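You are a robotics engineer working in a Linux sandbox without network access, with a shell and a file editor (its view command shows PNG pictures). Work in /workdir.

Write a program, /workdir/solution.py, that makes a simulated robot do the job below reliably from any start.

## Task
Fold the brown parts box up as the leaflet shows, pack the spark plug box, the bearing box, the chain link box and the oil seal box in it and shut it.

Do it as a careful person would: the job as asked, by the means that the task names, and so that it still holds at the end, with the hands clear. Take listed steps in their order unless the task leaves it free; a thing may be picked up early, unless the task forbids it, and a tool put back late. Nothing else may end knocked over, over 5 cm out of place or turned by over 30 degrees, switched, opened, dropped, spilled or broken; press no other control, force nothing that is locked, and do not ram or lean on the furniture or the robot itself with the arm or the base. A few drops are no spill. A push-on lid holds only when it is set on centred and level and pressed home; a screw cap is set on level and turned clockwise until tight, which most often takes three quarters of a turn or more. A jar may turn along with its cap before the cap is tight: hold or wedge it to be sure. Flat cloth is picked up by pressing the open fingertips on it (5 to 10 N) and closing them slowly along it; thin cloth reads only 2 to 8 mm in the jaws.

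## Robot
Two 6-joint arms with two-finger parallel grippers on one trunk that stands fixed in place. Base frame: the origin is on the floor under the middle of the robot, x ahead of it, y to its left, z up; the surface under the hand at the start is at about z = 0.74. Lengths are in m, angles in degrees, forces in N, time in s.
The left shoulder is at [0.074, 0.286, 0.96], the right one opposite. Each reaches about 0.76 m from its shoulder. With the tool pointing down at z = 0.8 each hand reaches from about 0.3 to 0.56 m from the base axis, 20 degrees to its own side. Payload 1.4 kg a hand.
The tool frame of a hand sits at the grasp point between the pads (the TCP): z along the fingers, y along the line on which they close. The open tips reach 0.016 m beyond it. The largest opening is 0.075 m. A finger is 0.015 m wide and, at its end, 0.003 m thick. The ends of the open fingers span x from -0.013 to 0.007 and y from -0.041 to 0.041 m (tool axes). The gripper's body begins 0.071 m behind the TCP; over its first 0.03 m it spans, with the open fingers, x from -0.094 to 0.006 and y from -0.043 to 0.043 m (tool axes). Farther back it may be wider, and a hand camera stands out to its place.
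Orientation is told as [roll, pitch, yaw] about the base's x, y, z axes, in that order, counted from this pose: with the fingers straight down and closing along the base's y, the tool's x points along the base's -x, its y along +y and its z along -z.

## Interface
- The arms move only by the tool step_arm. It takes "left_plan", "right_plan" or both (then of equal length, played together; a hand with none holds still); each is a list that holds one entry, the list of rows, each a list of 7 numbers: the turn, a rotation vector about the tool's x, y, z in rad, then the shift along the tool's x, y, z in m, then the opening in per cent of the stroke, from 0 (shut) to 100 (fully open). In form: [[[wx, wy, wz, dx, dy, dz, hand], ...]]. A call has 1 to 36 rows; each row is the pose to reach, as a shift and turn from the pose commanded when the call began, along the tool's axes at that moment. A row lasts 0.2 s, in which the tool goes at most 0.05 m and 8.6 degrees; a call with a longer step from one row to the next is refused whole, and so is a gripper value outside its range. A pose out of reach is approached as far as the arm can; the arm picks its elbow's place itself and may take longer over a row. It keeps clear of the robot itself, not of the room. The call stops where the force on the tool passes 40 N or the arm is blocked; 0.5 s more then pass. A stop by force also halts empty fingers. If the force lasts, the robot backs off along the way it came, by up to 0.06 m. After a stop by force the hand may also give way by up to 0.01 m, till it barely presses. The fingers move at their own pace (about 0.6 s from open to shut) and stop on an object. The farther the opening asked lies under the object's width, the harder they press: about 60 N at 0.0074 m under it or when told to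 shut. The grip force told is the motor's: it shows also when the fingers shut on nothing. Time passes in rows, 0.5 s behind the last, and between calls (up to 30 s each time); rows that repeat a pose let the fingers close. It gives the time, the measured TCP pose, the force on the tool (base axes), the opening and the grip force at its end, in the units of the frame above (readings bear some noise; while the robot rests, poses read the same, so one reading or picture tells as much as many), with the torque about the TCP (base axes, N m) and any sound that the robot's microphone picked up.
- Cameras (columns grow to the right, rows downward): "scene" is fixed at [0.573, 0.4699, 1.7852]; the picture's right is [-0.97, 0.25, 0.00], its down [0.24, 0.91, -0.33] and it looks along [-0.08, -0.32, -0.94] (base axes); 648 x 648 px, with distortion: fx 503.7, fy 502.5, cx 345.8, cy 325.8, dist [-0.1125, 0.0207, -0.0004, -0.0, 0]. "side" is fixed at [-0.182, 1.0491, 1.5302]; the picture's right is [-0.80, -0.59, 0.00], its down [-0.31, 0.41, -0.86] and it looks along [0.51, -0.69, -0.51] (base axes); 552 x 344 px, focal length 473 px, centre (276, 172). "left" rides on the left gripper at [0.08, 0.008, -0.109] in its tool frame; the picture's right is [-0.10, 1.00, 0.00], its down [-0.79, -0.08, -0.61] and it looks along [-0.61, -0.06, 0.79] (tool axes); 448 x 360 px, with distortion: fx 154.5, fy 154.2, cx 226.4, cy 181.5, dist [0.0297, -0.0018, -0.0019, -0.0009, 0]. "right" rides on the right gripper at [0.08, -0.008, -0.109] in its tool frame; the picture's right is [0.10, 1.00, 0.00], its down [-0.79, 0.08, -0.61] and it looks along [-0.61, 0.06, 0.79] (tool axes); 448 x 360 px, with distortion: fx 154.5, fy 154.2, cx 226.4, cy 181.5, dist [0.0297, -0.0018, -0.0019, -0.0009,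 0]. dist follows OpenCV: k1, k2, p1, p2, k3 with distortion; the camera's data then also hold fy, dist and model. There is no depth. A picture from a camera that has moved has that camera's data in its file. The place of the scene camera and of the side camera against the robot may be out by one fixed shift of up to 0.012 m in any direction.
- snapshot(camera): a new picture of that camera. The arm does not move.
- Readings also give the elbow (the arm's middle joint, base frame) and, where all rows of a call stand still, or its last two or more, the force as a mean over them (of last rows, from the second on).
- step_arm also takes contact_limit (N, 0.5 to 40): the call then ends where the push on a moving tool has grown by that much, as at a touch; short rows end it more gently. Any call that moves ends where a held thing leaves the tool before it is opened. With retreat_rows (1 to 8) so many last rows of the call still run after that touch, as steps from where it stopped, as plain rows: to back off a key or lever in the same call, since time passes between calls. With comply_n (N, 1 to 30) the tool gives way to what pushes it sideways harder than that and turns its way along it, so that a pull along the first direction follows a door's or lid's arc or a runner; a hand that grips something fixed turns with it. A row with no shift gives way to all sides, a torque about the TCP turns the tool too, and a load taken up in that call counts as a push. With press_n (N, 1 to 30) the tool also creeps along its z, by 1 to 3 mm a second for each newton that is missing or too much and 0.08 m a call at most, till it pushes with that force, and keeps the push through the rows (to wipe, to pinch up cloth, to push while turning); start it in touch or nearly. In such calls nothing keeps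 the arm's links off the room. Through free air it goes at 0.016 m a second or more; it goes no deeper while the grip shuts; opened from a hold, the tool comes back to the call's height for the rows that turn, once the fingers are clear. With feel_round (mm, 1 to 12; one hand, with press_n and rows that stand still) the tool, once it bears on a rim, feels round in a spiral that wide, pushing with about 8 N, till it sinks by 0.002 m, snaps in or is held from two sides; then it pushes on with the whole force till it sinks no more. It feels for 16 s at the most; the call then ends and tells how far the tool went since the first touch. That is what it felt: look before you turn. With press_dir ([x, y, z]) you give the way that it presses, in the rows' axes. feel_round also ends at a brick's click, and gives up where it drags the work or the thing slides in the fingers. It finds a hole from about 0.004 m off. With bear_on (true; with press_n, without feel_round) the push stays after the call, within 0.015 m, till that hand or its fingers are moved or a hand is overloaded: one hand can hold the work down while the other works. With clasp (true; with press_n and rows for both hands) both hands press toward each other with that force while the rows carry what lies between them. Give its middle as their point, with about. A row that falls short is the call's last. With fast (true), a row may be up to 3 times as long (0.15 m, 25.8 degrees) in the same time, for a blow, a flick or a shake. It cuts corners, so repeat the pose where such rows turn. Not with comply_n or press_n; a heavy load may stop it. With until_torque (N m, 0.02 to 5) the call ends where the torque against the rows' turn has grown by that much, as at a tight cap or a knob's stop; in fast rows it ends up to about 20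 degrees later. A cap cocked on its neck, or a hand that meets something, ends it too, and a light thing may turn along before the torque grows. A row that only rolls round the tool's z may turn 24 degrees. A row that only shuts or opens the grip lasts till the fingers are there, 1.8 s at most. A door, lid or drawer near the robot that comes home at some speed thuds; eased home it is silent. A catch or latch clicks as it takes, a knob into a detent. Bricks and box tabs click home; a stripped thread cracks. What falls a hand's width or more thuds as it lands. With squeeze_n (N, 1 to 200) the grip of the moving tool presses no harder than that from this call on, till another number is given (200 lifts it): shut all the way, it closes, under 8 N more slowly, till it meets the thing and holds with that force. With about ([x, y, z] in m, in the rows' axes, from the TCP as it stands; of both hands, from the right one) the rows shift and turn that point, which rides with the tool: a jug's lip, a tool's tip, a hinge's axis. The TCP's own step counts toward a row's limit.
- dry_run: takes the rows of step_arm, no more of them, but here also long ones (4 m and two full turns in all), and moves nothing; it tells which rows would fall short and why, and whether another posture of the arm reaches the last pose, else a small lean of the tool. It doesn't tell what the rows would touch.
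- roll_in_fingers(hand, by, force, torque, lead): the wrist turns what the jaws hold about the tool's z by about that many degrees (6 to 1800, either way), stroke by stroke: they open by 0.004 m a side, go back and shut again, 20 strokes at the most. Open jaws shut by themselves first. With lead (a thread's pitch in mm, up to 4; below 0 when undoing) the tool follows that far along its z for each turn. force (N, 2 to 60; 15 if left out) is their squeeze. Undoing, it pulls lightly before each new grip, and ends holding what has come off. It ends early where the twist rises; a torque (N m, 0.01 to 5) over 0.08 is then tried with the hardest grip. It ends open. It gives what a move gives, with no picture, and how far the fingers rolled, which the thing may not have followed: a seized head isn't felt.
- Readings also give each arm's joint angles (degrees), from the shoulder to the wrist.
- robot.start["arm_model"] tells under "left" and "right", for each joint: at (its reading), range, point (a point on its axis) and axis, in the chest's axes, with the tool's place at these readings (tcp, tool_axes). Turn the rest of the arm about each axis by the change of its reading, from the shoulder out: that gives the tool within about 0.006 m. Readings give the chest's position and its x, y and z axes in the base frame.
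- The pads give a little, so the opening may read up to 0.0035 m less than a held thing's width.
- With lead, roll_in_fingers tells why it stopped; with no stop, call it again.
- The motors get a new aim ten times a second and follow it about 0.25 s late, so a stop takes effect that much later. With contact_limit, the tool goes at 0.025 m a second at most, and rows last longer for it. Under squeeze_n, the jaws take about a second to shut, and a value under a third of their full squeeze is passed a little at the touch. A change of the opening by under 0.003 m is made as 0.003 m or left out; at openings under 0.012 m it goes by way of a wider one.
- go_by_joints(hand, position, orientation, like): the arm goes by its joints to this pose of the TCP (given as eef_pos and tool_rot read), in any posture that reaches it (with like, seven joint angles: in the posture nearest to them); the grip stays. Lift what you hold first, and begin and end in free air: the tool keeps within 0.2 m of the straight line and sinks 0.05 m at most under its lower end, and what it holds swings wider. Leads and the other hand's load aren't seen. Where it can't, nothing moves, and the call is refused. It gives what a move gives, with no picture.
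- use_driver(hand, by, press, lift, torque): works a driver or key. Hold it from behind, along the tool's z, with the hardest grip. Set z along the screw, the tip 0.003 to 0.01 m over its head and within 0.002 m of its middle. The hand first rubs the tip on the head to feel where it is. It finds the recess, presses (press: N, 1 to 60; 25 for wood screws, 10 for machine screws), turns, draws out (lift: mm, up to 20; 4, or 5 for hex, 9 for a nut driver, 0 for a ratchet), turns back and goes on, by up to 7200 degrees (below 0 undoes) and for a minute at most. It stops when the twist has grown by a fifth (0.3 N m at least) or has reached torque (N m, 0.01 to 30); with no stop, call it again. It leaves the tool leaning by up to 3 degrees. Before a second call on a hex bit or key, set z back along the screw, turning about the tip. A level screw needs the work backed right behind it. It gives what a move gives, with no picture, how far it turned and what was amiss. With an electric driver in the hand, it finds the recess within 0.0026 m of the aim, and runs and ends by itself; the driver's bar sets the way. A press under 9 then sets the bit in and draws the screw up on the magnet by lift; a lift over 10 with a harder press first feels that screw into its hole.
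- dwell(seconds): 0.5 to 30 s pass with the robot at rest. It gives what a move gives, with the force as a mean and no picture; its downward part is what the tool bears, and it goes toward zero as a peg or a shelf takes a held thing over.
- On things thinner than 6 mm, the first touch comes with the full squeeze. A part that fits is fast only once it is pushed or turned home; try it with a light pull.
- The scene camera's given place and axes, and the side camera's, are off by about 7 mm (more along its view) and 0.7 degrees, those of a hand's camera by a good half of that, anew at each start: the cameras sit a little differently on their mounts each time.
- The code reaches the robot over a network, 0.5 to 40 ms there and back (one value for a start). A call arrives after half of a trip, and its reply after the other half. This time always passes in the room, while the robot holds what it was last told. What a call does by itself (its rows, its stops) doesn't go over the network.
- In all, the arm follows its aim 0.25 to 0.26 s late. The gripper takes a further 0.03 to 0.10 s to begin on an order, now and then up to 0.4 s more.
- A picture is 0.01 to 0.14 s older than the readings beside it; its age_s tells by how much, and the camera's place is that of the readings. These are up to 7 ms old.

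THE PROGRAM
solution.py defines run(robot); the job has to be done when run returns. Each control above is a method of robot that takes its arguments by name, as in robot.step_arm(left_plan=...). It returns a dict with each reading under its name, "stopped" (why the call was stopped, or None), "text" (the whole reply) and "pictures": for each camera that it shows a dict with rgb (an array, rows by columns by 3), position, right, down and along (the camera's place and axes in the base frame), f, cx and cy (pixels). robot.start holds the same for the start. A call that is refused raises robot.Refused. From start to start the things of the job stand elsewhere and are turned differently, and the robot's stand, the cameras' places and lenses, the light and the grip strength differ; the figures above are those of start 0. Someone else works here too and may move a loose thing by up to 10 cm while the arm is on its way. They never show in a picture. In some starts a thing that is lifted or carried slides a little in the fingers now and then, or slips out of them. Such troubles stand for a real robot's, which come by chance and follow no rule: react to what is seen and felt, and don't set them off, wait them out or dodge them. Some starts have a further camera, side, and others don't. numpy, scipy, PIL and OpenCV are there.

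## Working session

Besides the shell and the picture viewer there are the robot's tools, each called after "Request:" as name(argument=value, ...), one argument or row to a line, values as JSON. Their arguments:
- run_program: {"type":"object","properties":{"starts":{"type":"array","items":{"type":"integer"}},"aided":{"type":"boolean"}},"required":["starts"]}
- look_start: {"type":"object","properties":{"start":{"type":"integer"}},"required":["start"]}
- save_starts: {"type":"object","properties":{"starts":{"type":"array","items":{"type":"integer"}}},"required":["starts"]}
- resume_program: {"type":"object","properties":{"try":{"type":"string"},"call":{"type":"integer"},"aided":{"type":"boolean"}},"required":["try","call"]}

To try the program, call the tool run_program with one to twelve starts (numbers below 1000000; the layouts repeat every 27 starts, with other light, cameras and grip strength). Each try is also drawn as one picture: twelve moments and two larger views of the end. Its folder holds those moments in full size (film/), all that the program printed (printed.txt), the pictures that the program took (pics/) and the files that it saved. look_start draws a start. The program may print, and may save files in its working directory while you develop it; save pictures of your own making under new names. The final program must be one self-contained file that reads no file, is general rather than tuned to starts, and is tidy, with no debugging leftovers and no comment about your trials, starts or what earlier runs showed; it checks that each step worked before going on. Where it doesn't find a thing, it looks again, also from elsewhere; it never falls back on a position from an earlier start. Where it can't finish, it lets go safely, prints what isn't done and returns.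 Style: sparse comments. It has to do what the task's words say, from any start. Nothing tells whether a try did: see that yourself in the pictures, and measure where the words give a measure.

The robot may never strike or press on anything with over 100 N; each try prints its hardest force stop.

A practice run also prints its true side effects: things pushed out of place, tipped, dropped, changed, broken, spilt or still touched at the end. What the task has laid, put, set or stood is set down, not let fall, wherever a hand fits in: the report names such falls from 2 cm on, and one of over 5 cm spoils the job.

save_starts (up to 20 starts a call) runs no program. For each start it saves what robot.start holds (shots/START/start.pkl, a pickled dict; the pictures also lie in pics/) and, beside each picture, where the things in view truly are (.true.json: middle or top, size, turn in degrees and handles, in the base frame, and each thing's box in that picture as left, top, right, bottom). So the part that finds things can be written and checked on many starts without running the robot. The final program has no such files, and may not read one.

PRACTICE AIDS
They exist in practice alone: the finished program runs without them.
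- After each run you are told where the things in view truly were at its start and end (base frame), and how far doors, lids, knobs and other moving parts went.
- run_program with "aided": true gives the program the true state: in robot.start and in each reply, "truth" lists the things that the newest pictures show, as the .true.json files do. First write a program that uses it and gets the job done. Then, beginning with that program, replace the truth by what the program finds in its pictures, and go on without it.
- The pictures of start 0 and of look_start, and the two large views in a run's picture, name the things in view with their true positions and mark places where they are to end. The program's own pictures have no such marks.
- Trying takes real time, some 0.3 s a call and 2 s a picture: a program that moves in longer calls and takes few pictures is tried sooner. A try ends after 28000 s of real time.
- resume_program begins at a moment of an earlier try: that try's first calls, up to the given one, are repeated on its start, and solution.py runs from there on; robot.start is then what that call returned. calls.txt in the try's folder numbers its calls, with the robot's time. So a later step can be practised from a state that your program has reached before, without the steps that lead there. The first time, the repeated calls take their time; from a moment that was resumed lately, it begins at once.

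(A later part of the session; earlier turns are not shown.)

```bash
cd /workdir; cat dev/prim.py
```

```text
from lab import *
def finger(w):
    z=np.arange(16,-72,-2.); t=np.interp(-z,[-16,0,20,38,55,71],[1.4,3.9,8.7,16,26,26]); back=np.maximum(z-19,-70)
    P=[np.c_[x+0*z,s*(w/2+y)+0*z,z] for s in(1,-1) for x in (8,back,(8+back)/2) for y in (0,t)]
    return np.vstack(P)
def inside(name,p,m=0):
    O=np.array(PANELS[name][3],float); E=np.roll(O,-1,0)-O; d=p[:,None,:2]-O
    c=(E[:,0]*d[...,1]-E[:,1]*d[...,0])/norm(E); a=np.sign(np.sum(O[:,0]*np.roll(O[:,1],-1)-O[:,1]*np.roll(O[:,0],-1)))
    return (a*c>-m).all(1)
def touch(angles,name,x,y,R,tip=TIP,w=0):
    T=fold(angles)[name]; P=apply(T,(x,y,0)); L=apply(inv(T),(finger(w)-tip)@R.T+P)
    k=inside(name,L,.5); return P-T[:3,2]*max(0,L[k,2].max()),T[:3,2]
def hold(b,s,x,y,out=20,back=10,N=20,f=(0,0),turn=0,z=3):
    R=hand(out,back,s,turn); b.held=(s,vec(x,y,z),R)
    b.go(s,b.W(vec(x,y,z)-R[:,2]*70,R,w=0),b.W(vec(x,y,z)-R[:,2]*8,R),b.W((x,y,z),R,v=40),b.W((x,y,z),R,push=(0,0,-N)),b.W((x,y,z),R,push=(*f,-N)))
def unhold(b,up=85):
    s,p,R=b.held; b.go(s,b.W(p,R),b.W(p-R[:,2]*up,R))
def lift(b,s,H,u,L,R,w,F,fmax,top):
    W=b.W; cam=(b.arms[s].name,); H=vec(*H,0); u=vec(*u,0)
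    tip=TIP+(0,np.sign(R[:,1]@u)*w/2,0)
    b.go(s,W(H+u*(L+10)+70*Z,R,tip,w),W(H+u*(L+10)+20*Z,R,tip),W(H+u*(L+7)+6*Z,R,tip,v=40),W(H+u*(L+6),R,tip,v=25),W(H+u*L,R,tip,v=20,push=-3*u-2*Z),W(H+u*L,R,tip,push=-3*u-12*Z))
    log('  seat',b.here(s,tip)); z=b.here(s,tip)[2]; ways=[W(H+u*L+z*Z,R,tip,push=-F*u-14*Z)]
    for a in range(0,top+1,5):
        f=min(fmax,a/5); r=u*cos(a)+Z*sin(a); t=Z*cos(a)-u*sin(a); c=u*cos(a/2)+Z*sin(a/2)
        ways.append(W(H+r*L+z*Z,R,tip,push=-F*min(1,1.3-a/70)*c+f*t,v=20*L/50))
    b.go(s,*ways); b.rep(f'lift{a}',s,tip,cam)
    p=b.here(s,tip); b.go(s,W(p,R,tip),W(H+u*(L+10)+p[2]*.7*Z,R,tip)); b.rep('off',s,tip,cam)
def sweep(b,s,name,x,y,R,A,f=3,v=50,hinge=None,tip=TIP,w=0,lead=0):
    ways=[]
    for a in A:
        p,n=touch({**b.angles,(hinge or name):a},name,x,y,R,tip,w); ways.append(b.W(p+n*lead,R,tip,w,push=f*n,v=v))
    return ways
def side(b,s,hold_s=5,over=140):
    W=b.W; cam=(b.arms[s].name,); k=('side',s)
    b.move({s:[W((s*160,0,90),hand(10,5,s))],-s:[W((-s*40,0,90),hand(22,10,-s),w=0)]})
    hold(b,-s,-s*10,0,22,N=33,f=(s*8,0))
    lift(b,s,(s*96.5,0),(s,0),51.5,hand(8,0,s),30,26,2.5,40)
    R=hand(28,6,s)
    b.go(s,W((s*160,0,22),R,w=0),W((s*156,0,8),R),*sweep(b,s,k,s*138,0,R,[*range(20,over,10),over],f=4)); b.rep('138',s,TIP,cam)
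    b.wait(hold_s)
    b.go(s,*sweep(b,s,k,s*140,0,R,(120,100,80,65),f=0),W((s*140,0,80),R)); b.expect({k:78}); b.rep('off',s,TIP,cam+('scene',))
def ear(b,s,e,stops=((-15,0,15,30,45,60,75,90),(105,120,135,150,160))):
    W=b.W; cam=(b.arms[s].name,); k=('front ear' if e<0 else 'back ear',s); I=np.interp; A=dict(b.angles)
    def R(a):
        if e<0: return hand(I(a,[0,45,90,150],[32,25,12,5]),I(a,[0,45,110,150],[15,28,28,15]),s,I(a,[0,60,120],[-10,-30,0]))
        return hand(I(a,[0,45,90,150],[32,20,8,3]),I(a,[0,45,110,150],[0,0,0,0]),s,0)
    def at(a,f=1.2,v=70):
        p,n=touch({**A,k:a},k,s*I(a,[30,90],[113,128]),e*I(a,[30,90],[120,113]),R(a)); return W(p,R(a),w=0,push=f*n,v=v)
    a0=A.get(k,0)-15; p=apply(inv(b.B),at(a0).point); b.go(s,W(p-R(0)[:,2]*70,R(0),w=0),at(a0))
    for st in stops: b.go(s,*map(at,st)); b.rep(f'ear{st[-1]}',s,TIP,cam)
    b.wait(2)
    w=[at(a,f=0,v=100) for a in range(st[-1]-15,60,-15)]; p=apply(inv(b.B),w[-1].point)
    b.go(s,*w,W(p+Z*60,R(70))); b.expect({k:80}); b.rep('off',s,TIP,cam+('scene',))
def upright(b,s,to=92):
    W=b.W; cam=(b.arms[s].name,); k=('side',s); R=hand(20,6,s)
    b.go(s,W((s*135,-20,85),R),*sweep(b,s,k,s*138,-20,R,(55,70,80,to),f=1.5)); b.rep('pushed',s,TIP,cam)
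    b.go(s,*sweep(b,s,k,s*138,-20,R,(70,),f=0),W((s*125,-20,85),R)); b.rep('off',s,TIP,cam)
def drag(b,goal,N=9,mu=1.):
    B=b.B; R={s:rot(Z,-90)@hand(15,10,s) for s in(-1,1)}
    P={s:apply(inv(B),B[:3,3]+rot(Z,-wrap(yaw_of(goal)-yaw_of(B))/2)@vec(0,-s*122,3)) for s in(-1,1)}
    at=lambda s,t,z=0: apply(blend(B,goal,t),P[s])+z*Z
    b.move({s:[Way(at(s,0,60),R[s],opening=0),Way(at(s,0,8),R[s]),Way(at(s,0),R[s],speed=40),Way(at(s,0),R[s],push=-N*Z)] for s in(-1,1)})
    n=int(max(norm(at(s,1)-at(s,0)) for s in(-1,1))/10)+1
    b.move({s:[Way(at(s,t),R[s],push=-N*Z+mu*N*unit(at(s,t)-at(s,t-.01))) for t in np.linspace(0,1,n+1)[1:]]+[Way(at(s,1),R[s],push=-N*Z),Way(at(s,1),R[s]),Way(at(s,1,70),R[s])] for s in(-1,1)})
    b.rep('dragged')
def front_up(b,s):
    W=b.W; x=s*55; R=hand(14,5,s,90)
    b.go(s,W((s*90,-150,100),hand(5,0,s,45)),W((x,-185,90),R))
    lift(b,s,(x,-71.6),(0,-1),112.4,R,30,24,1.8,45); b.expect(front=30)
def roll(b,s,x=55):
    W=b.W; x=s*x; cam=(b.arms[s].name,); R=hand(16,3,s,90); g=np.sign(R[1,1]); tip=lambda w: TIP+(0,g*(w/2+.7),0)
    A=dict(b.angles); a0=A['front']; assert a0>5
    def at(a,phi,w=60,f=2,r=38,v=60):
        p,n=touch({**A,'front':a,'top':(t:=np.interp(phi,[0,40,90,120,180],[0,26,72,85,90])),'inner':phi-t},'inner',x,-129.4-r,R,tip(w),w); return W(p,R,tip(w),w,push=f*n,v=v)
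    phi=A.get('top',0)+A.get('inner',0)
    def edge(a,out=0,up=0,f=3):
        Ra=hand(16,np.interp(a,[40,90],[16,3]),s,90); E=on_card({**A,'front':a},'inner',x,-184)
        d=np.interp(a,[15,90],[12,18]); return W(E+Ra[:,2]*d+(0,-out-1.5-.12*d,up),Ra,TIP,0,push=(0,f*(out==0),f*cos(a)*(out==0)),v=70)
    b.go(s,edge(a0,12,40),edge(a0,12),*[edge(a) for a in np.linspace(a0,90,9)]); b.rep('up',s,TIP,cam+('scene',))
    b.go(s,*[at(88,k,f=3,w=min(60,10+k)) for k in (30,45,60)]); b.rep('60',s,tip(60),cam)
    b.go(s,*[at(88,k,f=4) for k in (75,88)]); b.rep('88',s,tip(60),cam)
    def arc(phi,r=44,f=4,pull=3,v=50):
        d=Y*sin(phi)+Z*cos(phi); n=Y*cos(phi)-Z*sin(phi); P=vec(x,-65,53)+r*d-1.5*n; w=float(np.clip(P[1]+79,12,60))
        return W(P,R,tip(w),w,push=f*n+pull*d,v=v)
    b.go(s,arc(90),arc(105)); b.rep('105',s,tip(b.arms[s].width),cam)
    b.go(s,arc(120),arc(135)); b.rep('135',s,tip(b.arms[s].width),cam)
    b.go(s,arc(150),arc(160)); b.rep('160',s,tip(b.arms[s].width),cam)
    b.go(s,arc(170),arc(180)); b.rep('180',s,tip(b.arms[s].width),cam); b.ck('180')
    rock(b,s,x)
def rock(b,s,x):
    W=b.W; cam=(b.arms[s].name,); R=hand(16,2,s,90)
    for a in (0,6,-6,-12,-18,0):
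        b.go(s,*[W((x,-68.5,10),rot(X,a)@R,TIP,0)]*(3 if a else 4),squeeze_n=200); b.rep(f'rock{a}',s,TIP,cam)
    b.go(s,W((x,-68,10),R,TIP,30),squeeze_n=200); b.rep('open',s,TIP,cam)
    b.go(s,W((x,-68,100),R,TIP,30)); b.rep('up',s,TIP,cam+('scene',))
def which(robot): return {0.434:0,0.424:19,0.458:23}[robot.start['truth'][0]['centre'][0]]
def tilt(b,s,e,deg=50,back=-3,y=0,N=30):
    W=b.W; cam=(b.arms[s].name,); k=('side',s); a=b.angles[k]; O=vec(0,0,0)
    def at(a,M=np.eye(4),r=30,**kw):
        T=M@turn_about(*hinge(k),a-90); R=facing((0,np.tan(np.radians(back)),-1),-Y)
        return W(apply(T,(s*96.5,y,1.5+r)),T[:3,:3]@R,O,**kw)
    b.go(s,at(a,r=100,w=36),at(a,r=60),at(a,v=80))
    b.go(s,*[at(90,w=0)]*5,squeeze_n=N); b.rep('grip',s,O,cam)
    M=lambda t: turn_about(-e*X,vec(0,e*71.6,0),t)
    B=b.B
    b.go(s,*[at(90,M(t),push=-3*Z) for t in np.linspace(0,deg,8)[1:]]); b.rep('tilted',s,O,cam+('scene',)); b.B=B
    b.go(s,*[at(90,M(t),push=-1*Z) for t in np.linspace(deg,0,8)[1:]],at(90,w=30),at(90,r=100),squeeze_n=200); b.rep('down',s,O,cam+('scene',))
def shift(b,s,goal,y=0,N=30):
    W=b.W; cam=(b.arms[s].name,); k=('side',s); O=vec(0,0,0); R=hand(0,8,s); B=b.B
    at=lambda r=30,**kw: W((s*96.5,y,1.5+r),R,O,**kw)
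    b.go(s,at(100,w=36),at(60),at(v=80)); b.go(s,*[at(w=0)]*5,squeeze_n=N)
    ways=[]
    for t in np.linspace(0,1,8)[1:]: b.B=blend(B,goal,t); ways.append(at(v=100))
    b.go(s,*ways); b.go(s,at(w=36),at(36),at(100),squeeze_n=200); b.rep('shifted',s,O,cam+('scene',))
O=vec(0,0,0)
def rais(b,s):
    W=b.W; cam=(b.arms[s].name,); A=dict(b.angles); R=hand(48,12,s)
    def at(a,l=0,f=2.5,dx=0,gap=0):
        p,n=touch({**A,'back':a,'lid':l},'lid' if 0 else ('wing',s),s*116,212,R); return W(p+(s*dx,0,0)-n*gap,R,w=0,push=f*n,v=100)
    a0=A['back']; p=apply(inv(b.B),at(a0,gap=5).point)
    b.go(s,W(p+(s*40,0,70),R,w=0),at(a0,0,0,30,5),at(a0,0,0,0,5),*[at(a) for a in np.linspace(a0,90,9)],at(90,8)); b.rep('raised',s,TIP,cam+('scene',))
    b.go(s,*[at(a,0,0) for a in (80,65,50)],at(40,0,0),at(40,0,0,40)); b.expect(back=45); b.rep('off',s,TIP,cam+('scene',))
def flap_way(b,s,A,dx=0,**k):
    T=fold(A)['flap']; return b.W(apply(T,(s*(72+dx),280,1.5)),T[:3,:3]@facing(-s*X,-Y),O,**k)
def chain(b,s,*stops):
    cam=(b.arms[s].name,); A=dict(b.angles); K=('back','lid','flap'); v=vec(*[A.get(k,0) for k in K])
    at=lambda a,**k: flap_way(b,s,dict(zip(K,a)),**k)
    b.hop(s,at(v,dx=60)); b.go(s,at(v,dx=60,w=55)); b.rep('near',s,O,cam); v=vec(*[b.angles.get(k,0) for k in K]); b.go(s,at(v,dx=50),at(v,v=100)); b.go(s,*[at(v,w=0)]*5,squeeze_n=30); b.rep('grip',s,O,cam)
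    for st in stops:
        st=vec(*st); n=int(np.abs(st-v).max()/10)+1
        b.go(s,*[at(v+(st-v)*t,v=120) for t in np.linspace(0,1,n+1)[1:]]); v=st; b.rep(f'chain{st}',s,O,cam+('scene',))
    b.go(s,at(v,w=45),at(v,w=45),at(v,dx=60),squeeze_n=200); b.expect(dict(zip(K,v))); b.rep('off',s,O,cam+('scene',))
def wings(b):
    W=b.W; A=dict(b.angles); S=(LEFT,RIGHT); cams=('left','right')
    R0=lambda s: facing((-s*sin(30),-cos(30),0),s*X)
    def at(s,a,up=0,**k):
        T=fold({**A,('wing',s):a})['wing',s]; R=T[:3,:3]@R0(s); return W(apply(T,(s*122,218,1.5))-R[:,2]*up,R,TIP,**k)
    a0={s:A.get(('wing',s),0) for s in S}
    for s in S: b.hop(s,at(s,a0[s],60))
    b.move({s:[at(s,a0[s],60,w=40),at(s,a0[s],v=80)] for s in S}); b.move({s:[at(s,a0[s],w=0)]*5 for s in S},squeeze_n=25); b.rep('grip',RIGHT,TIP,cams)
    b.move({s:[at(s,a) for a in np.linspace(a0[s],100,11)[1:]] for s in S}); b.rep('twist',RIGHT,TIP,cams+('scene',))
    b.move({s:[at(s,a) for a in (85,70,55)]+[at(s,55,w=30)]*2+[at(s,55,55)] for s in S},squeeze_n=200); b.rep('off',RIGHT,TIP,cams+('scene',)); b.ck('twisted')
    pinch_wings(b)
def pinch_wings(b):
    W=b.W; A=dict(b.angles); S=(LEFT,RIGHT); cams=('left','right'); T=fold(A)['lid']
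    def at(s,u,n,up=0,back=6,**k):
        R=T[:3,:3]@facing((-s*sin(30),-cos(30),0),s*X)
        return W(apply(T,(s*(92.5+u),220,(n-back)/2))-R[:,2]*up,R,TIP,w=n+back,**k)
    b.move({s:[at(s,45,14,55),at(s,45,14,v=80)] for s in S})
    for st in ([(30,20),(15,25),(0,27)],[(-12,25),(-22,20)],[(-26,10),(-26,-6),(-26,-6),(-26,-6)]):
        b.move({s:[at(s,*p,v=60) for p in st] for s in S}); b.rep(f'pinch{st[-1]}',RIGHT,TIP,cams)
    b.move({s:[at(s,-22,20),at(s,-12,25),at(s,10,27),at(s,25,27),at(s,25,27,60)] for s in S}); b.rep('off',RIGHT,TIP,cams+('scene',))
def wing(b,s,to=110):
    W=b.W; cam=(b.arms[s].name,); k=('wing',s); b.see(*cam,'scene'); A=dict(b.angles)
    R0=facing((-s*sin(35),-cos(35),0),s*X)
    def at(a,up=0,**kw):
        T=fold({**A,k:a})[k]; R=T[:3,:3]@R0; return W(apply(T,(s*120,216,1.5))-R[:,2]*up,R,TIP,**kw)
    a0=A.get(k,0)
    b.hop(s,at(a0,60)); b.go(s,at(a0,60,w=40),at(a0,v=80)); b.go(s,*[at(a0,w=0)]*5,squeeze_n=25); b.rep('grip',s,TIP,cam)
    b.go(s,*[at(a) for a in np.linspace(a0,to,11)[1:]]); b.rep('twist',s,TIP,cam)
    b.go(s,*[at(a) for a in (90,75,60)],*[at(60,w=30)]*2,at(60,55),squeeze_n=200); b.expect({k:58}); b.rep('off',s,TIP,cam+('scene',))
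    T=fold(b.angles)['lid']; R=T[:3,:3]@R0
    def on(u,n,up=0,back=6,**kw): return W(apply(T,(s*(92.5+u),220,(n-back)/2))-R[:,2]*up,R,TIP,w=n+back,**kw)
    b.go(s,on(45,20,55),on(45,20,v=80))
    for st in ([(25,24),(10,27),(0,27)],[(-12,25),(-22,20)],[(-26,10),(-26,-6),(-26,-6),(-26,-6)]):
        b.go(s,*[on(*p,v=60) for p in st]); b.rep(f'pinch{st[-1]}',s,TIP,cam)
    b.go(s,on(-24,15),on(-18,25),on(-5,32),on(15,32),on(30,32),on(30,32,60)); b.expect({k:96}); b.rep('off',s,TIP,cam+('scene',))

def shut(b,s):
    W=b.W; A=dict(b.angles); cams=('scene','left','right'); Ra=hand(35,30,-s,90); Rb=hand(35,12,s,60)
    def lid(a,l,r=105,f=2,gap=0,v=80):
        p,n=touch({**A,'back':a,'lid':l},'lid',s*20,122.7+r,Rb); return W(p-n*gap,Rb,w=0,push=f*n,v=v)
    def flap(l,a,f=3,gap=0,y=293):
        p,n=touch({**A,'back':86,'lid':l+4,'flap':a},'flap',-s*15,y,Ra); return W(p-n*gap,Ra,w=0,push=f*n,v=60)
    a0,l0,f0=A['back'],A['lid'],A['flap']
    b.go(-s,W((-s*60,-110,130),Ra,w=0),W((-s*15,-85,60),Ra),W((-s*15,-77,42),Ra,v=50))
    p=apply(inv(b.B),lid(a0,l0,gap=15).point); b.hop(s,W(p+(s*30,10,70),Rb)); b.go(s,W(p+(s*30,10,70),Rb,w=0),W(p,Rb)); b.rep('behind',s,TIP,cams)
    b.go(s,*[lid(a,l0) for a in np.linspace(a0,90,7)]); b.rep('back up',s,TIP,cams)
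    b.go(s,*[lid(90,l,f=3) for l in np.linspace(l0,62,4)]); b.rep('e28',s,TIP,cams); b.ck('e28')
    b.go(-s,W((-s*15,-100,60),Ra),flap(62,f0,0,15),*[flap(62,a) for a in np.linspace(f0,104,5)]); b.rep('flap in',-s,TIP,cams)
    b.move({s:[lid(90,l,f=8,v=30) for l in (66,70,74,78)],-s:[W((-s*15,-59,62),Ra,push=3*Y,v=30)]*4}); b.rep('e12',-s,TIP,cams)
    b.go(-s,W((-s*25,-85,70),Ra),W((-s*70,-100,130),Ra)); b.rep('A off',s,TIP,cams)
    b.go(s,*[lid(90,l,f=10,v=30) for l in (82,86,90)],lid(90,90,f=15)); b.rep('e0',s,TIP,cams)
    b.go(s,lid(90,90,f=0),lid(90,90,f=0,gap=30),W((s*120,0,150),Rb)); b.rep('off',s,TIP,cams); b.wait(5); b.rep('later',s,TIP,cams+('side',))
def flat(b,s,k,over):
    W=b.W; cam=(b.arms[s].name,); b.see('scene',*cam); a0=b.angles['back']; A={}; B=b.B; I=np.interp
    Ra=hand(28,22,-s); xa,ya=(s*10,165) if k=='flap' else (s*10,190)
    if k=='flap': x,y=s*60,286; Rb=lambda a: hand(I(a,[30,90],[55,45]),I(a,[0,60],[22,12]),s)
    else: x,y=s*124,205; Rb=lambda a: hand(I(a,[30,120],[42,25]),20,s)
    def press(a,gap=0,N=0,v=80):
        T=fold({'back':a})['lid']; return W(apply(T,(xa,ya,3+gap)),Ra,w=0,push=-N*Z,v=v)
    def at(a,f=3,gap=0):
        p,n=touch({k:a},k,x,y,Rb(a)); p=p-n*gap; p[2]=max(p[2],3); return W(p,Rb(a),w=0,push=f*n,v=70)
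    p=vec(x,y,5)
    b.hop(s,W((s*175,y-25,70),Rb(0))); b.hop(-s,press(a0,70))
    b.move({s:[W((s*175,y-25,70),Rb(0),w=0),W((s*150,y,20),Rb(0)),W(p,Rb(0),v=80)],-s:[press(a0,70),press(a0,30),press(a0,10)]})
    b.go(-s,*[press(a) for a in np.linspace(a0,0,5)],press(0,N=18)); b.rep('flat',-s,TIP,cam+('scene',)); b.B=B
    b.go(s,*[at(a) for a in (*range(40,over,10),over)],*([at(over,12)]*2 if over>150 else [])); b.rep('over',s,TIP,cam); b.B=B
    w=[at(a,0) for a in range(over-15,int(.55*over-25),-15)]; p=apply(inv(B),w[-1].point)
    b.move({s:w+[W(p+(s*70,0,50),Rb(60))]}); b.go(-s,*[press(a) for a in np.linspace(0,a0+5,5)],press(a0,70)); b.rep('off',s,TIP,cam+('scene',))

ITEMS={'bearing box':((46,46,18),(-55,22,90)),'spark plug box':((23,88,22),(-35,-32,90)),'chain link box':((36,60,18),(8,41,90)),'oil seal box':((50,54,17),(50,-19,90))}
def rect(a,b): return [(-a/2,-b/2),(a/2,-b/2),(a/2,b/2),(-a/2,b/2)]
def items(b):
    b.items=getattr(b,'items',{})
    for t in b.start['truth']+list(getattr(b,'truth',[])):
        if t['name'] in ITEMS: c=1000*vec(*t['centre']); b.items[t['name']]=flat_pose(c[0],c[1],t['yaw'],1000*t['foot_top_z'][0])
def pack(b,name,N=12):
    s=RIGHT; arm=b.arms[s]; size,(x,y,t)=ITEMS[name]; T=b.items[name]; S=b.B@flat_pose(x,y,t,3); C=[]
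    for turn in (0,90,180,270):
        if turn%180 and abs(size[0]-size[1])>1: continue
        for lean in (20,10,0):
            R=hand(lean,0,s,90); G=rot(Z,turn-t)@R
            e=[arm.solve(apply(F,(0,0,4)),F[:3,:3]@M,TIP,vec(0,20,90,0,90,0)*0+arm.goal) for F,M in ((T,G),(S,rot(Z,-t)@R))]
            C.append((sum(k[1]+k[2] for k in e)+abs(lean-18)*.15,turn,lean,G,R))
    c,turn,lean,G,R=min(C,key=lambda k:k[0]); w=abs(G[:2,1])@size[:2]; log(name,'cost',round(c,1),turn,lean,w)
    P=lambda h,**k: Way(apply(T,(0,0,7+h)),T[:3,:3]@G,**k); Q=lambda h,**k: Way(apply(b.B,(x,y,10+h)),b.B[:3,:3]@R,**k)
    b.hop(s,P(60,opening=min(75,w+22))); b.rep('hover',s,TIP,('right',)); b.go(s,P(20),P(0,speed=60)); b.go(s,*[P(0,opening=0)]*6,squeeze_n=N); b.rep('grip',s,TIP,('right',))
    b.go(s,P(75)); b.hop(s,Q(75)); b.rep('over',s,TIP,('right','scene')); b.go(s,Q(15),Q(0,speed=40),Q(0,push=-2*Z)); b.go(s,*[Q(0,opening=w+8)]*2,Q(75,speed=100)); b.rep('placed',s,TIP,('right','scene')); items(b)
    D=inv(b.B)@b.items[name]; log('  at',D[:3,3],round(yaw_of(D)))

def follow(b,at,stops,f,fmax,tag=''):
    """at[s](a,f)->(Way,n)"""
    f={s:f for s in at}
    for st in stops:
        b.move({s:[at[s](a,f[s])[0] for a in st] for s in at})
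        for s in at:
            w,n=at[s](st[-1],f[s]); f[s]=float(np.clip(f[s]+.8*b.arms[s].lacking(w,b.B[:3,:3]@n),0,fmax))
        log('  ',tag,st[-1],{s:(round(f[s],1),b.here(s)) for s in at})
    return f
def flap(b,s,over=120):
    W=b.W; cam=(b.arms[s].name,); b.see('scene',*cam); a0=b.angles['back']; B=b.B; I=np.interp; k='flap'
    Ra=hand(28,22,-s); x,y=s*58,294; Rb=lambda a: hand(I(a,[30,90],[55,45]),I(a,[0,60],[22,12]),s)
    def press(a,gap=0,N=0,v=80): return W(apply(fold({'back':a})['lid'],(s*10,165,3+gap)),Ra,w=0,push=-N*Z,v=v)
    def at(a,f=3):
        p,n=touch({k:a},k,x,y,Rb(a)); p[2]=max(p[2],3); return W(p,Rb(a),w=0,push=f*n,v=70),n
    b.hop(s,W((s*120,y,20),Rb(0),w=0)); b.hop(-s,press(a0,40))
    b.move({s:[W((x,y,4),Rb(0),v=80)],-s:[press(a0,10)]})
    b.go(-s,*[press(a) for a in np.linspace(a0,0,5)],press(0,N=18)); b.rep('flat',-s,TIP,cam+('scene',))
    follow(b,{s:at},[(40,50,60),(70,80,90),(100,110),(over,),(over,)],5,14); b.rep('over',s,TIP,cam)
    w=[at(a,0)[0] for a in range(over-15,int(.55*over-25),-15)]; p=apply(inv(B),w[-1].point)
    b.move({s:w+[W(p+(s*70,0,50),Rb(60))]}); b.go(-s,press(0),press(0,70)); b.rep('off',s,TIP,cam+('scene',))
def clap(b):
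    W=b.W; S=(LEFT,RIGHT); cams=('left','right'); b.see('scene',*cams); a0=b.angles['back']; I=np.interp; y=200
    def at(s,a,f=0,back=None,out=0,up=0):
        back=I(a,[0,30],[a0,0]) if back is None else back; R=hand(I(a,[0,90,150],[30,28,22]),22,s); k=('wing',s); A={'back':back,k:a}
        if a<70:
            p=apply(fold(A)[k],(s*135,y,0))+(0,0,-I(a,[0,70],[6,9])); n=-s*X
        else: p,n=touch(A,k,s*124,y,R)
        return W(p+(s*out,0,up),R,w=0,push=f*n,v=70),n
    for s in S: b.hop(s,at(s,0,out=15,up=30)[0])
    b.move({s:[at(s,0,out=10)[0],at(s,0,out=2)[0]] for s in S}); b.rep('near',RIGHT,TIP,cams)
    AT={s:(lambda a,f,s=s: at(s,a,f)) for s in S}
    follow(b,AT,[(0,8,16,24,32,40)],5,10); b.rep('40',RIGHT,TIP,cams)
    follow(b,AT,[(50,60,75,90),(105,120,135),(150,160,170,176)],4,10); b.move({s:[at(s,176,12)[0]]*2 for s in S}); b.rep('176',RIGHT,TIP,cams)
    b.move({s:[at(s,a,2)[0] for a in (165,150,135,125)] for s in S}); b.ck('clapped')
    b.move({s:[at(s,125,2,back=a)[0] for a in np.linspace(0,70,8)] for s in S}); b.rep('raised',RIGHT,TIP,cams+('scene',))
    b.move({s:[at(s,125,1,back=a)[0] for a in (60,45,30)]+[at(s,100,0,30)[0],at(s,80,0,30,15)[0]] for s in S}); b.rep('off',RIGHT,TIP,cams+('scene',))
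def crease(b,s,k,over):
    W=b.W; cam=(b.arms[s].name,); b.see('scene',*cam); a0=b.angles['back']; B=b.B; I=np.interp; Ra=hand(28,22,-s)
    if k=='flap': x,y,ya=s*58,294,165; Rb=lambda a: hand(I(a,[30,90],[55,45]),I(a,[0,60],[22,12]),s); st=[(40,50,60),(70,80,90),(100,110),(over,)]
    else: x,y,ya=s*124,205,175; Rb=lambda a: hand(I(a,[30,120],[42,25]),20,s); st=[(40,50,60),(70,85,100),(115,130,145),(160,170,over)]
    def press(a,gap=0,N=0,v=80): return W(apply(fold({'back':a})['lid'],(0,ya,3+gap)),Ra,w=0,push=-N*Z,v=v)
    def at(a,f=3):
        p,n=touch({k:a},k,x,y,Rb(a)); p[2]=max(p[2],3); return W(p,Rb(a),w=0,push=f*n,v=70),n
    b.hop(s,W((s*max(abs(x)+35,110),y,20),Rb(0),w=0)); b.hop(-s,press(a0,40))
    b.move({s:[W((x,y,4),Rb(0),v=80)],-s:[press(a0,10)]})
    b.go(-s,*[press(a) for a in np.linspace(a0,0,5)],press(0,N=18)); b.rep('flat',-s,TIP,cam+('scene',))
    follow(b,{s:at},st,5,14)
    if over>170: b.go(s,*[at(over,14)[0]]*2)
    b.rep('over',s,TIP,cam)
    w=[at(a,0)[0] for a in range(over-15,int(.55*over-25),-15)]; p=apply(inv(B),w[-1].point)
    b.move({s:w+[W(p+(s*40,0,30),Rb(60))]}); b.go(-s,press(0),press(0,70)); b.expect({k:.59*over-9.5},back=3); b.rep('off',s,TIP,cam+('scene',))
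def hoist(b,s,top=60):
    W=b.W; cam=(b.arms[s].name,); A=dict(b.angles); a0=A['back']; R=hand(52,15,s)
    def at(a,gap=0,f=0,dx=0):
        p,n=touch({**A,'back':a},'flap',s*58,280,R); return W(p-n*gap+(s*dx,0,0),R,w=0,push=f*n,v=90)
    b.hop(s,at(a0,12,0,45)); b.go(s,at(a0,8),at(a0,0),*[at(a,0,1.5) for a in np.linspace(a0+5,top,7)]); b.rep('hoisted',s,TIP,cam+('scene',))
    r=.59*top-16; b.go(s,*[at(a) for a in np.linspace(top-10,r,4)],at(r,12),at(r,12,0,45)); b.expect(back=r); b.rep('off',s,TIP,cam+('scene',))
def close(b,s,resume=False):
    W=b.W; cams=('scene','left','right'); b.see(*cams); A=dict(b.angles); I=np.interp; a0=A['back']
    Rh=hand(55,10,-s); Ra=hand(35,20,-s,90)
    def lid(t,f=2,gap=0,dx=0,v=80):
        R=hand(I(t,[90,152,175],[55,38,15]),I(t,[10,80],[15,0]),s)
        p,n=touch({**A,'back':min(t,90),'lid':max(t-90,0)},'lid',s*I(t,[80,120],[78,35]),122.7+85,R); p=p-n*gap+(s*dx,0,0); p[2]=max(p[2],4)
        return W(p,R,w=0,push=f*n,v=v),n
    def flap(l,a,f=3,gap=0,r=28):
        p,n=touch({**A,'back':86,'lid':l+4,'flap':a},'flap',-s*0,255.1+r,Ra); return W(p-n*gap,Ra,w=0,push=f*n,v=60),n
    h=vec(-s*87,-45,52)
    if resume: return tuck(b,s,lid,flap,h,Rh,Ra)
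    b.hop(-s,W(h+(-s*10,0,30),Rh,w=0)); b.go(-s,W(h+3*Z,Rh,v=60),W(h,Rh,push=-22*Z))
    b.hop(s,lid(a0,0,4,40)[0]); b.go(s,lid(a0,0,4)[0]); b.rep('under',s,TIP,cams)
    b.go(s,*[lid(t,1.5)[0] for t in np.linspace(a0,90,8)]); b.rep('back up',s,TIP,cams)
    b.go(s,*[lid(t,2.5)[0] for t in (100,110,120,130)]); b.rep('e50',s,TIP,cams)
    follow(b,{s:lid},[(138,145),(152,)],3,8); b.rep('e28',s,TIP,cams); b.ck('e28')
    tuck(b,s,lid,flap,h,Rh,Ra)
def tuck(b,s,lid,flap,h,Rh,Ra):
    W=b.W; cams=('scene','left','right'); f0=b.angles['flap']
    b.go(-s,W(h,Rh),W(h+(-s*45,-15,20),Rh)); b.rep('free',s,TIP,cams)
    b.hop(-s,flap(62,f0,0,20)[0]); follow(b,{-s:lambda a,f: flap(62,a,f)},[(f0,75,85),(97,110)],4,8); b.rep('flap in',-s,TIP,cams)
    b.move({s:[lid(90+l,4,v=30)[0] for l in (67,72,76)],-s:[flap(l,a,4)[0] for l,a in ((67,110),(72,108),(76,102))]}); b.rep('e16',-s,TIP,cams)
    p=b.here(-s); b.go(-s,W(p+(0,-25,10),Ra),W(p+(-s*50,-30,60),Ra)); b.rep('A off',s,TIP,cams)
    follow(b,{s:lid},[(168,172),(176,180),(180,)],6,20); b.go(s,*[lid(180,20)[0]]*2); b.rep('e0',s,TIP,cams)
    b.go(s,lid(180,0)[0],lid(180,0,15)[0],lid(180,0,70,40)[0]); b.rep('off',s,TIP,cams); b.wait(10); b.rep('later',s,TIP,cams+('side',))
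def tuck2(b,s):
    W=b.W; cams=('scene','left','right'); A=dict(b.angles); f0=A['flap']; Rh=hand(55,10,-s); Ra=hand(35,20,-s,90); h=vec(-s*87,-45,52)
    def lid(e,r,f,fy=0,gap=0,out=38,v=60):
        R=hand(out,0,s); p,n=touch({**A,'back':87,'lid':93-e},'lid',s*25,122.7+r,R); return W(p-n*gap,R,w=0,push=f*n+fy*Y,v=v),n
    def flap(e,a,f=3,gap=0,r=30,up=0):
        p,n=touch({**A,'back':86,'lid':94-e,'flap':a},'flap',0,255.1+r,Ra); return W(p-n*gap,Ra,w=0,push=f*n+up*Z,v=60),n
    r=45
    b.go(s,*[lid(29,k,150/k,80/k)[0] for k in (75,60,r)],lid(29,r,3.5,-1)[0]); b.rep('slid',s,TIP,cams)
    b.go(-s,W(h,Rh),W(h+(-s*45,-15,20),Rh)); b.rep('free',s,TIP,cams); e0=180-b.angles['back']-b.angles['lid']
    b.hop(-s,flap(e0,f0,0,20,33)[0]); b.go(-s,flap(e0,f0,0,2,33)[0])
    b.move({s:[lid(29,r,f,-g)[0] for f,g in ((3.5,1),(4.5,2),(6.5,3),(8,3.5))],-s:[flap(e0+k,a,2+k,0,33,k*.4)[0] for k,a in enumerate((75,87,98,106))]}); b.rep('flap in',-s,TIP,cams); b.ck('flapin')
    b.move({s:[lid(e,r,f,-3,v=20)[0] for e,f in ((24,11),(19,14))],-s:[flap(e,a,f,0,k)[0] for e,a,k,f in ((25,106,33,5),(20,105,33,5))]}); b.rep('e20',-s,TIP,cams)
    for f in (18,22):
        b.go(s,lid(12,r,f,-2,v=20)[0]); b.rep(f'press{f}',s,TIP,cams)
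    if b.angles['back']+b.angles['lid']<164: raise Failed('not in')
    p=b.here(-s); b.move({s:[lid(12,r,10)[0]]*2,-s:[W(p+(0,-22,5),Ra),W(p+(-s*10,-22,45),Ra)]}); b.rep('A off',s,TIP,cams)
    Rp=hand(28,15,-s,90); top=lambda z,f=0: W((-s*15,-45,54.5+z),Rp,push=-f*Z,v=60)
    b.move({-s:[top(35),top(20),top(8,5),top(0,12),top(0,15)],s:[lid(4,r,5)[0]]*5}); b.rep('e0',s,TIP,cams)
    b.move({-s:[top(0),top(15),top(70)],s:[lid(0,r,0)[0],lid(0,r,0,gap=15)[0],lid(0,r,0,gap=70)[0]]}); b.rep('off',s,TIP,cams); b.wait(20); b.rep('later',s,TIP,cams+('side',))
```

```bash
cd /workdir; cat dev/lab.py; cat /tmp/t6.py; cat /tmp/t2.py; cat dev/vis.py dev/mont.py dev/ll dev/l2; cat solution.py
```

```text
import sys,pickle,builtins,os,glob
sys.path[:0]=['/workdir/src','/workdir/dev']
from c_arm import *
np.set_printoptions(precision=1,suppress=True,linewidth=200)
NAMES={'inner wall':'inner','wall top':'top','front wall':'front','back wall':'back','lid':'lid','lid flap':'flap'}
for s,n in ((LEFT,'left'),(RIGHT,'right')):
    NAMES.update({n+' side':('side',s),n+' front ear':('front ear',s),n+' back ear':('back ear',s),n+' lid wing':('wing',s)})
def short(k): return k if isinstance(k,str) else 'LR'[k[1]>0]+''.join(w[0] for w in k[0].split())
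def log(*a):
    if os.environ.get('DRY'): return builtins.print(*a)
    with open('log.txt','a') as f: builtins.print(*a,file=f)
def truth_state(things,angles=None,B=None):
    angles=dict(angles or {}); seen=[]; P=[];Q=[]
    for t in things or []:
        if 'now' in t: k=NAMES[t['name'][16:]]; angles[k]=t['now']; seen.append((k,t))
    F=fold(angles)
    for k,t in seen:
        if PANELS[k][0]=='bottom': P.append(hinge(k)[1]); Q.append(1000*vec(*t['pivot']))
    for t in things or []:
        if t['name']=='brown parts box':
            P.append(vec(0,0,MID)); Q.append(1000*vec(*t['centre'])); yaw=t['yaw']
            P=np.array(P);Q=np.array(Q); R=rot(Z,yaw)
            if len(P)>3: R=Rotation.align_vectors(Q-Q.mean(0),P-P.mean(0))[0].as_matrix()
            B=pose(R,Q.mean(0)-R@P.mean(0))
            if abs(B[2,3]-TABLE)<1.5 and B[2,2]>cos(.8): B=flat_pose(B[0,3],B[1,3],yaw_of(B))
    K=[k for k,t in seen]; kids=[(k,1000*vec(*t['pivot'])) for k,t in seen if PANELS[k][0]=='lid' or k=='lid']
    if kids and B is not None and not('lid' in K and 'back' in K):
        free=[k for k in('back','lid') if k not in K]
        def res(x):
            F=fold({**angles,**dict(zip(free,x))}); o=[]
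            for k,p in kids:
                ax,h=hinge(k); T=B@F[PANELS[k][0]]; o+=list(cross(T[:3,:3]@ax,p-apply(T,h)))
            return np.r_[o,.001*(x-x0)]
        x0=vec(*[angles.get(k,0) for k in free]); angles.update(zip(free,least_squares(res,x0).x))
    return angles,B,K
class Lab(Rig):
    def __init__(s,robot,start=0,ck=None):
        super().__init__(robot); s.pics=[]; s.n=0
        if ck:
            d=pickle.load(open(sorted(glob.glob(f'/workdir/runs/{ck[0]}_start{start}/ck_{ck[1]}.pkl'))[-1],'rb')); s.__dict__.update(d)
        else:
            o=pickle.load(open('/workdir/dev/offs.pkl','rb'))
            for a in s.arms.values():
                if (start,a.name) in o: a.offset,a.shift=o[start,a.name][:6],o[start,a.name][6:]
            s.angles,s.B,_=truth_state(robot.start['truth']); s.start={k:v for k,v in robot.start.items()}
            s.clock=0
    def call(s,c,**k):
        s.n+=1; r=super().call(c,**k); s.clock=r.get('clock',s.clock)
        for w in re.findall(r'.{0,60}(?:click|sound|hear|microph).{0,60}',r['text']): log('   SOUND',s.n,c,w)
        if c=='step_arm':
            x=[l for l in r['text'].split('\n') if not l.startswith(('left_','right_','clock','chest','left joints','right joints'))]
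            if x: log('   #',s.n,x,[a.force.round() for a in s.arms.values()])
        return r
    def plan(s,side,ways):
        a=s.arms[side]; q=a.goal; E=[]
        for w in ways: q,m,e=a.solve(w.point,w.R,w.tip,q); E.append(round(e))
        if max(E)>4: log('   lean off',a.name,E)
        return super().plan(side,ways)
    def play(s,plans,**o):
        n=max(map(len,plans.values())); Q=lambda k,i: plans[k][min(i,len(plans[k])-1)][0] if k in plans else s.arms[k].q
        g=[gap(s.arms[-1].bulk(Q(-1,i)),s.arms[1].bulk(Q(1,i))) for i in range(n)]
        if min(g)<25: log(f'   gap {min(g):.0f} at row {np.argmin(g)}/{n}')
        for k in plans:
            c=[min(S[(S[:,2]-S[:,3]<895)&(S[:,0]>60)][:,[0,3]]@(1,-1),default=999) for S in (s.arms[k].bulk(r[0])[:len(HAND)+2*len(FINGER)] for r in plans[k])]
            if min(c)<180: log(f'   body {min(c):.0f} at row {np.argmin(c)}/{n}')
        super().play(plans,**o)
    def room(s,S):
        key=(s.B.tobytes(),tuple(s.angles.values()))
        if getattr(s,'key',None)!=key: s.key=key; s.F={k:s.B@T for k,T in fold(s.angles).items()}
        return min(super().room(S),*[slab_gap(S,T,PANELS[k][3],0,3) for k,T in s.F.items()])
    def expect(s,*a,**k): pass
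    def ck(s,name):
        pickle.dump({k:v for k,v in s.__dict__.items() if k not in('robot','pics')},open(f'ck_{name}.pkl','wb')); log('CHECKPOINT',name,'call',s.n)
    def see(s,*cams):
        seen=[]
        for c in cams or ('scene',):
            r=s.call('snapshot',camera=c); s.truth=r['truth']; s.angles,s.B,k=truth_state(r['truth'],s.angles,s.B); seen+=k
            s.pics.append(dict(n=s.n,cam=c,pic=r['pictures'][c],truth=r['truth'],q={k:a.q for k,a in s.arms.items()},width={k:a.width for k,a in s.arms.items()},push={k:a.push for k,a in s.arms.items()}))
        for p in s.pics[-len(cams or 'x'):]: p.update(angles=dict(s.angles),B=s.B,seen=seen)
        return seen
    def rep(s,tag,side=None,tip=TIP,cams=('scene',)):
        seen=s.see(*cams); o=f'{s.n} t={s.clock} {tag}'
        if side:
            a=s.arms[side]; Bi=inv(s.B)
            o+=f' goal{apply(Bi@a.jacobian(a.goal)[0],tip)} tip{apply(Bi,a.tip(tip))} F{(a.force@s.B[:3,:3]).round()} w{a.width:.1f}'
        log(o,f'box{s.B[:3,3].round()} {yaw_of(s.B):.1f} t{np.degrees(np.arccos(min(1,s.B[2,2]))):.0f}',' '.join(f"{short(k)}={v:.{int(k in('top','inner','front'))}f}{'' if k in seen else '?'}" for k,v in s.angles.items() if abs(v)>1.5))
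        if s.B[2,2]<cos(6) and 'tilt' not in tag: raise Failed('box tipped')
    def W(s,p,R,tip=TIP,w=None,push=(0,0,0),v=150): return Way(apply(s.B,p),s.B[:3,:3]@R,tip,w,s.B[:3,:3]@vec(*push),v)
    def go(s,side,*ways,**k): s.move({side:ways},**k)
    def hop(s,side,way):
        s.travel(side,way)
        if s.least>0: log('   route short',round(s.least))
    def here(s,side,tip=TIP): return apply(inv(s.B),s.arms[side].tip(tip))
    def save(s): pickle.dump(dict(start=s.start,pics=s.pics),open('pics.pkl','wb'))
def hand(out=0,back=0,side=LEFT,turn=0):
    """fingers down; hand leaning `out` to its own side and `back` toward the robot; camera toward the robot turned by `turn` to the outside"""
    return facing((-side*np.tan(np.radians(out)),np.tan(np.radians(back)),-1),rot(Z,side*turn)@-Y)

class Dry(Lab):
    def __init__(s,B,angles={},start=0):
        class R: pass
        R.start=pickle.load(open('/workdir/runs/021_start0/pics.pkl','rb'))['start']; super().__init__(R,start); s.B=B; s.angles=dict(angles)
        for a in s.arms.values(): a.offset*=0; a.shift*=0
    def call(s,c,**k):
        s.n+=1
        for a in s.arms.values(): a.q=a.goal
        return dict(stopped=None)
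    def jump(s,side,q): super().jump(side,q); s.arms[side].q=q
    def see(s,*c): return []
    def rep(s,tag,*a,**k): log(tag)
    def ck(s,n): pass
    def expect(s,A={},**k): s.angles.update(A); s.angles.update(k)
import sys; sys.path.insert(0,'/workdir/dev')
from vis import *
from f_bench import *
L=pickle.load(open('/workdir/dev/layouts.pkl','rb'))
S=(LEFT,RIGHT); R_=RIGHT
FRONT=[p for s in S for p in ((s,(s*160,0,3),hand(s,8,0),3),(s,(s*158,0,10),hand(s,28,6),1),(s,(s*10,0,3),hand(s,22,10),.3),(s,(s*110,-120,20),hand(s,32,15,-10),.5))]+[(R_,(55,-195,20),hand(R_,16,16,90),1),(R_,(55,-40,20),hand(R_,16,3,90),3),(R_,(96,0,15),hand(R_,0,-3),1)]
BACK=[p for s in S for p in ((s,(s*110,125,20),hand(s,32,0),.5),(s,(s*55,80,33),hand(s,8,0),.5),(s,(s*35,-30,3),hand(s,18,10),.3))]+[(R_,(96,0,15),hand(R_,0,40),1),(R_,(96,35,65),hand(R_,0,-10),1),(R_,(-55,22,10),hand(R_,20,0,90),3),(R_,(-35,-32,10),hand(R_,20,0,90),3),(R_,(150,205,20),hand(R_,48,12),.3)]
WINGS=[p for s in S for p in ((s,(s*160,205,20),hand(s,42,20),.5),(s,(s*124,205,4),hand(s,42,20),.5),(s,(0,175,3),hand(s,28,22),.5))]
FLAP=lambda s:[(s,(s*58,294,4),hand(s,55,22),.5),(s,(s*110,294,20),hand(s,55,22),.5),(-s,(0,165,3),hand(-s,28,22),.5)]
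CLOSE=lambda s:[(s,(s*118,200,15),hand(s,55,15),.5),(s,(s*25,38,78),hand(s,38,0),1),(-s,(-s*97,-45,52),hand(-s,55,10),1),(-s,(0,-100,80),hand(-s,35,20,90),1)]
UP={('side',s):90 for s in S}; UP.update({(k,s):90 for s in S for k in('front ear','back ear')},front=90,top=90,inner=90)
for s in map(int,sys.argv[1:]):
    class Rb: start=pickle.load(open(f'/workdir/shots/{s}/start.pkl','rb'))
    b=Bench(Rb); l=L[s]; b.B=l['B']; b.angles={}; b.board,b.leaflet,b.rag,b.edge=l['board'],l['leaflet'],l['rag'],l['edge']
    b.items={n:r for n,r in l['items'].items() if r}; t=time.time(); o=[]
    for t_ in l['truth']:
        if t_['name']=='order board': b.board=flat_pose(*1000*vec(*t_['centre'][:2]),t_['yaw'])
    def ph(P,A,m,tag):
        c,p=b.best_place(P,A,m); o.append(f'{tag} {c:.0f}({p[0]:.0f},{p[1]:.0f},{p[2]:.0f})'); return p
    p=ph(FRONT,{},10,'front'); T=b.track_to(p); card=b.card_points({}); o.append('lack%.0f'%b.crowding(T,np.c_[card,0*card[:,0]]).max()); b.B=flat_pose(*p)
    ph(BACK,UP,10,'back'); b.items={}; ph(WINGS,UP,6,'wings'); ph(WINGS+FLAP(1),UP,6,'wR'); ph(WINGS+FLAP(-1),UP,6,'wL'); ph(CLOSE(1),{**UP,('wing',1):90,('wing',-1):90},6,'close')
    print(s,*o,round(time.time()-t),flush=True)
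import sys; sys.path.insert(0,'/workdir/dev')
from vis import *
O=pickle.load(open('/workdir/dev/cal0.pkl','rb')); offs=pickle.load(open('/workdir/dev/offs.pkl','rb'))
def load(run,start=0):
    d=pickle.load(open(f'/workdir/runs/{run}_start{start}/pics.pkl','rb')); st=d['start']; arms={k:Arm(st,k) for k in(-1,1)}
    for a in arms.values():
        a.offset,a.shift=offs[start,a.name][:6],offs[start,a.name][6:]; a.mount=O[start,a.name]['M'].copy(); a.mount[:3,3]*=1000
    c=st['pictures']['scene']; A,B,_=truth_state(st['truth']); p=Picture(c,camera_pose(c),(.7,10))
    align([p],B,{},(.001,.001),reaches=(12,8,4,2)); S=p.T
    for e in d['pics']:
        if e['cam']=='side': continue
        for k,a in arms.items(): a.q=e['q'][k]; a.width=e['width'][k]
        if e['cam']=='scene': p=Picture(e['pic'],S,(.02,.4)); own=None
        else:
            own=arms[1 if e['cam']=='right' else -1]; p=Picture(e['pic'],own.now@own.mount,(.7,2.5),own.tip())
        for a in arms.values():
            if a is not own: p.hide_spheres(a.bulk(a.q,a.width))
        if own:
            for k in(-1,1): p.hide_hull(apply(own.now,finger_points(own.width,(k,))))
            p.hide_hull(apply(own.now,corners((-94,-60,-105),(6,60,-68))))
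        yield e,p,own
if __name__=='__main__':
    ims=[]
    for run,ns in (('044',(124,125,134,135,146,147,157,158)),('060',range(338,380,8))):
        for e,p,own in load(run):
            if e['n'] not in ns: continue
            T0=p.T; g0=agreement([p],e['B'],e['angles']); t=time.time(); align([p],e['B'],e['angles'],(.001,.001)); g=agreement([p],e['B'],e['angles'])
            print(e['n'],e['cam'],len(g),g0.mean().round(2),g.mean().round(2),(apply(p.T@inv(T0),p.pivot)-p.pivot),rotvec((p.T@inv(T0))[:3,:3]),round(time.time()-t,2))
            i=draw(p,e['B'],e['angles'],2,None if own else 280); ims.append(i)
    cv2.imwrite('/tmp/m.png',mont(ims,3,640))
import sys,pickle,json,time
sys.path[:0]=['/workdir/src','/workdir/dev']
from d_eye import *
from lab import truth_state,short
from mont import mont
np.set_printoptions(precision=1,suppress=True,linewidth=200)
def draw(p,B,angles,z=2,crop=None):
    i=cv2.resize(p.rgb.clip(0,255).astype('u1')[...,::-1],None,fx=z,fy=z,interpolation=cv2.INTER_CUBIC)
    m=cv2.resize((p.robot<1e5).astype('u1'),None,fx=z,fy=z,interpolation=0); cv2.drawContours(i,cv2.findContours(m,cv2.RETR_LIST,1)[0],-1,(255,0,255),1)
    e=Edges(p,frames_of(B,angles)); c=e.find(2)
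    for u,k,f in zip(p.project(e.points),c,e.free): cv2.circle(i,((u+.5)*z-.5).round().astype(int).tolist(),1,((0,255,0) if f else (255,255,0)) if k>.4 else (0,0,255),-1)
    if crop: i=cv2.getRectSubPix(i,(int(crop*z),int(crop*z*.8)),tuple(map(float,p.project(apply(B,(0,50,20)))*z)))
    return i
import sys,cv2,numpy as np,glob,os
def mont(ims,cols,w=None):
    w=w or max(i.shape[1] for i in ims)
    ims=[cv2.resize(i,(w,int(i.shape[0]*w/i.shape[1])),interpolation=cv2.INTER_CUBIC if w>i.shape[1] else cv2.INTER_AREA) for i in ims]
    rows=[]
    for k in range(0,len(ims),cols):
        r=ims[k:k+cols]; h=max(i.shape[0] for i in r)
        r=[np.pad(i,((0,h-i.shape[0]),(0,0),(0,0))) for i in r]+[np.zeros((h,w,3),np.uint8)]*(cols-len(r))
        rows.append(np.hstack(r))
    return np.vstack(rows)
if __name__=='__main__':
    cols,w=int(sys.argv[1]),int(sys.argv[2]); ims=[]
    for f in sys.argv[3:]:
        i=cv2.imread(f); cv2.putText(i,os.path.basename(f)[:-4],(3,12),0,.4,(0,255,0),1); ims.append(i)
    cv2.imwrite('/tmp/m.png',mont(ims,cols,w))
#!/bin/bash
n=$(ls -d /workdir/runs/* | tail -1 | xargs basename | cut -d_ -f1)
for d in /workdir/runs/${n}_*; do echo "== $(basename $d)"; cat $d/log.txt 2>/dev/null | ${1:-cat}; done
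#!/bin/bash
/workdir/dev/ll | sed -E 's/ t=[0-9.]*//; s/ (inner|top|front|Rfe|Lfe)=[-0-9.?]+//g; s/ +/ /g; s/\. / /g; s/\.\]/]/g' | cut -c1-${1:-220}
import sys
sys.path.insert(0,'/workdir/dev')
from prim import *
def run(robot):
    b=Lab(robot,0,('055','e28')); W=b.W
    try:
        tuck2(b,RIGHT)
    except Failed as e: log(e)
    finally: b.save()
```

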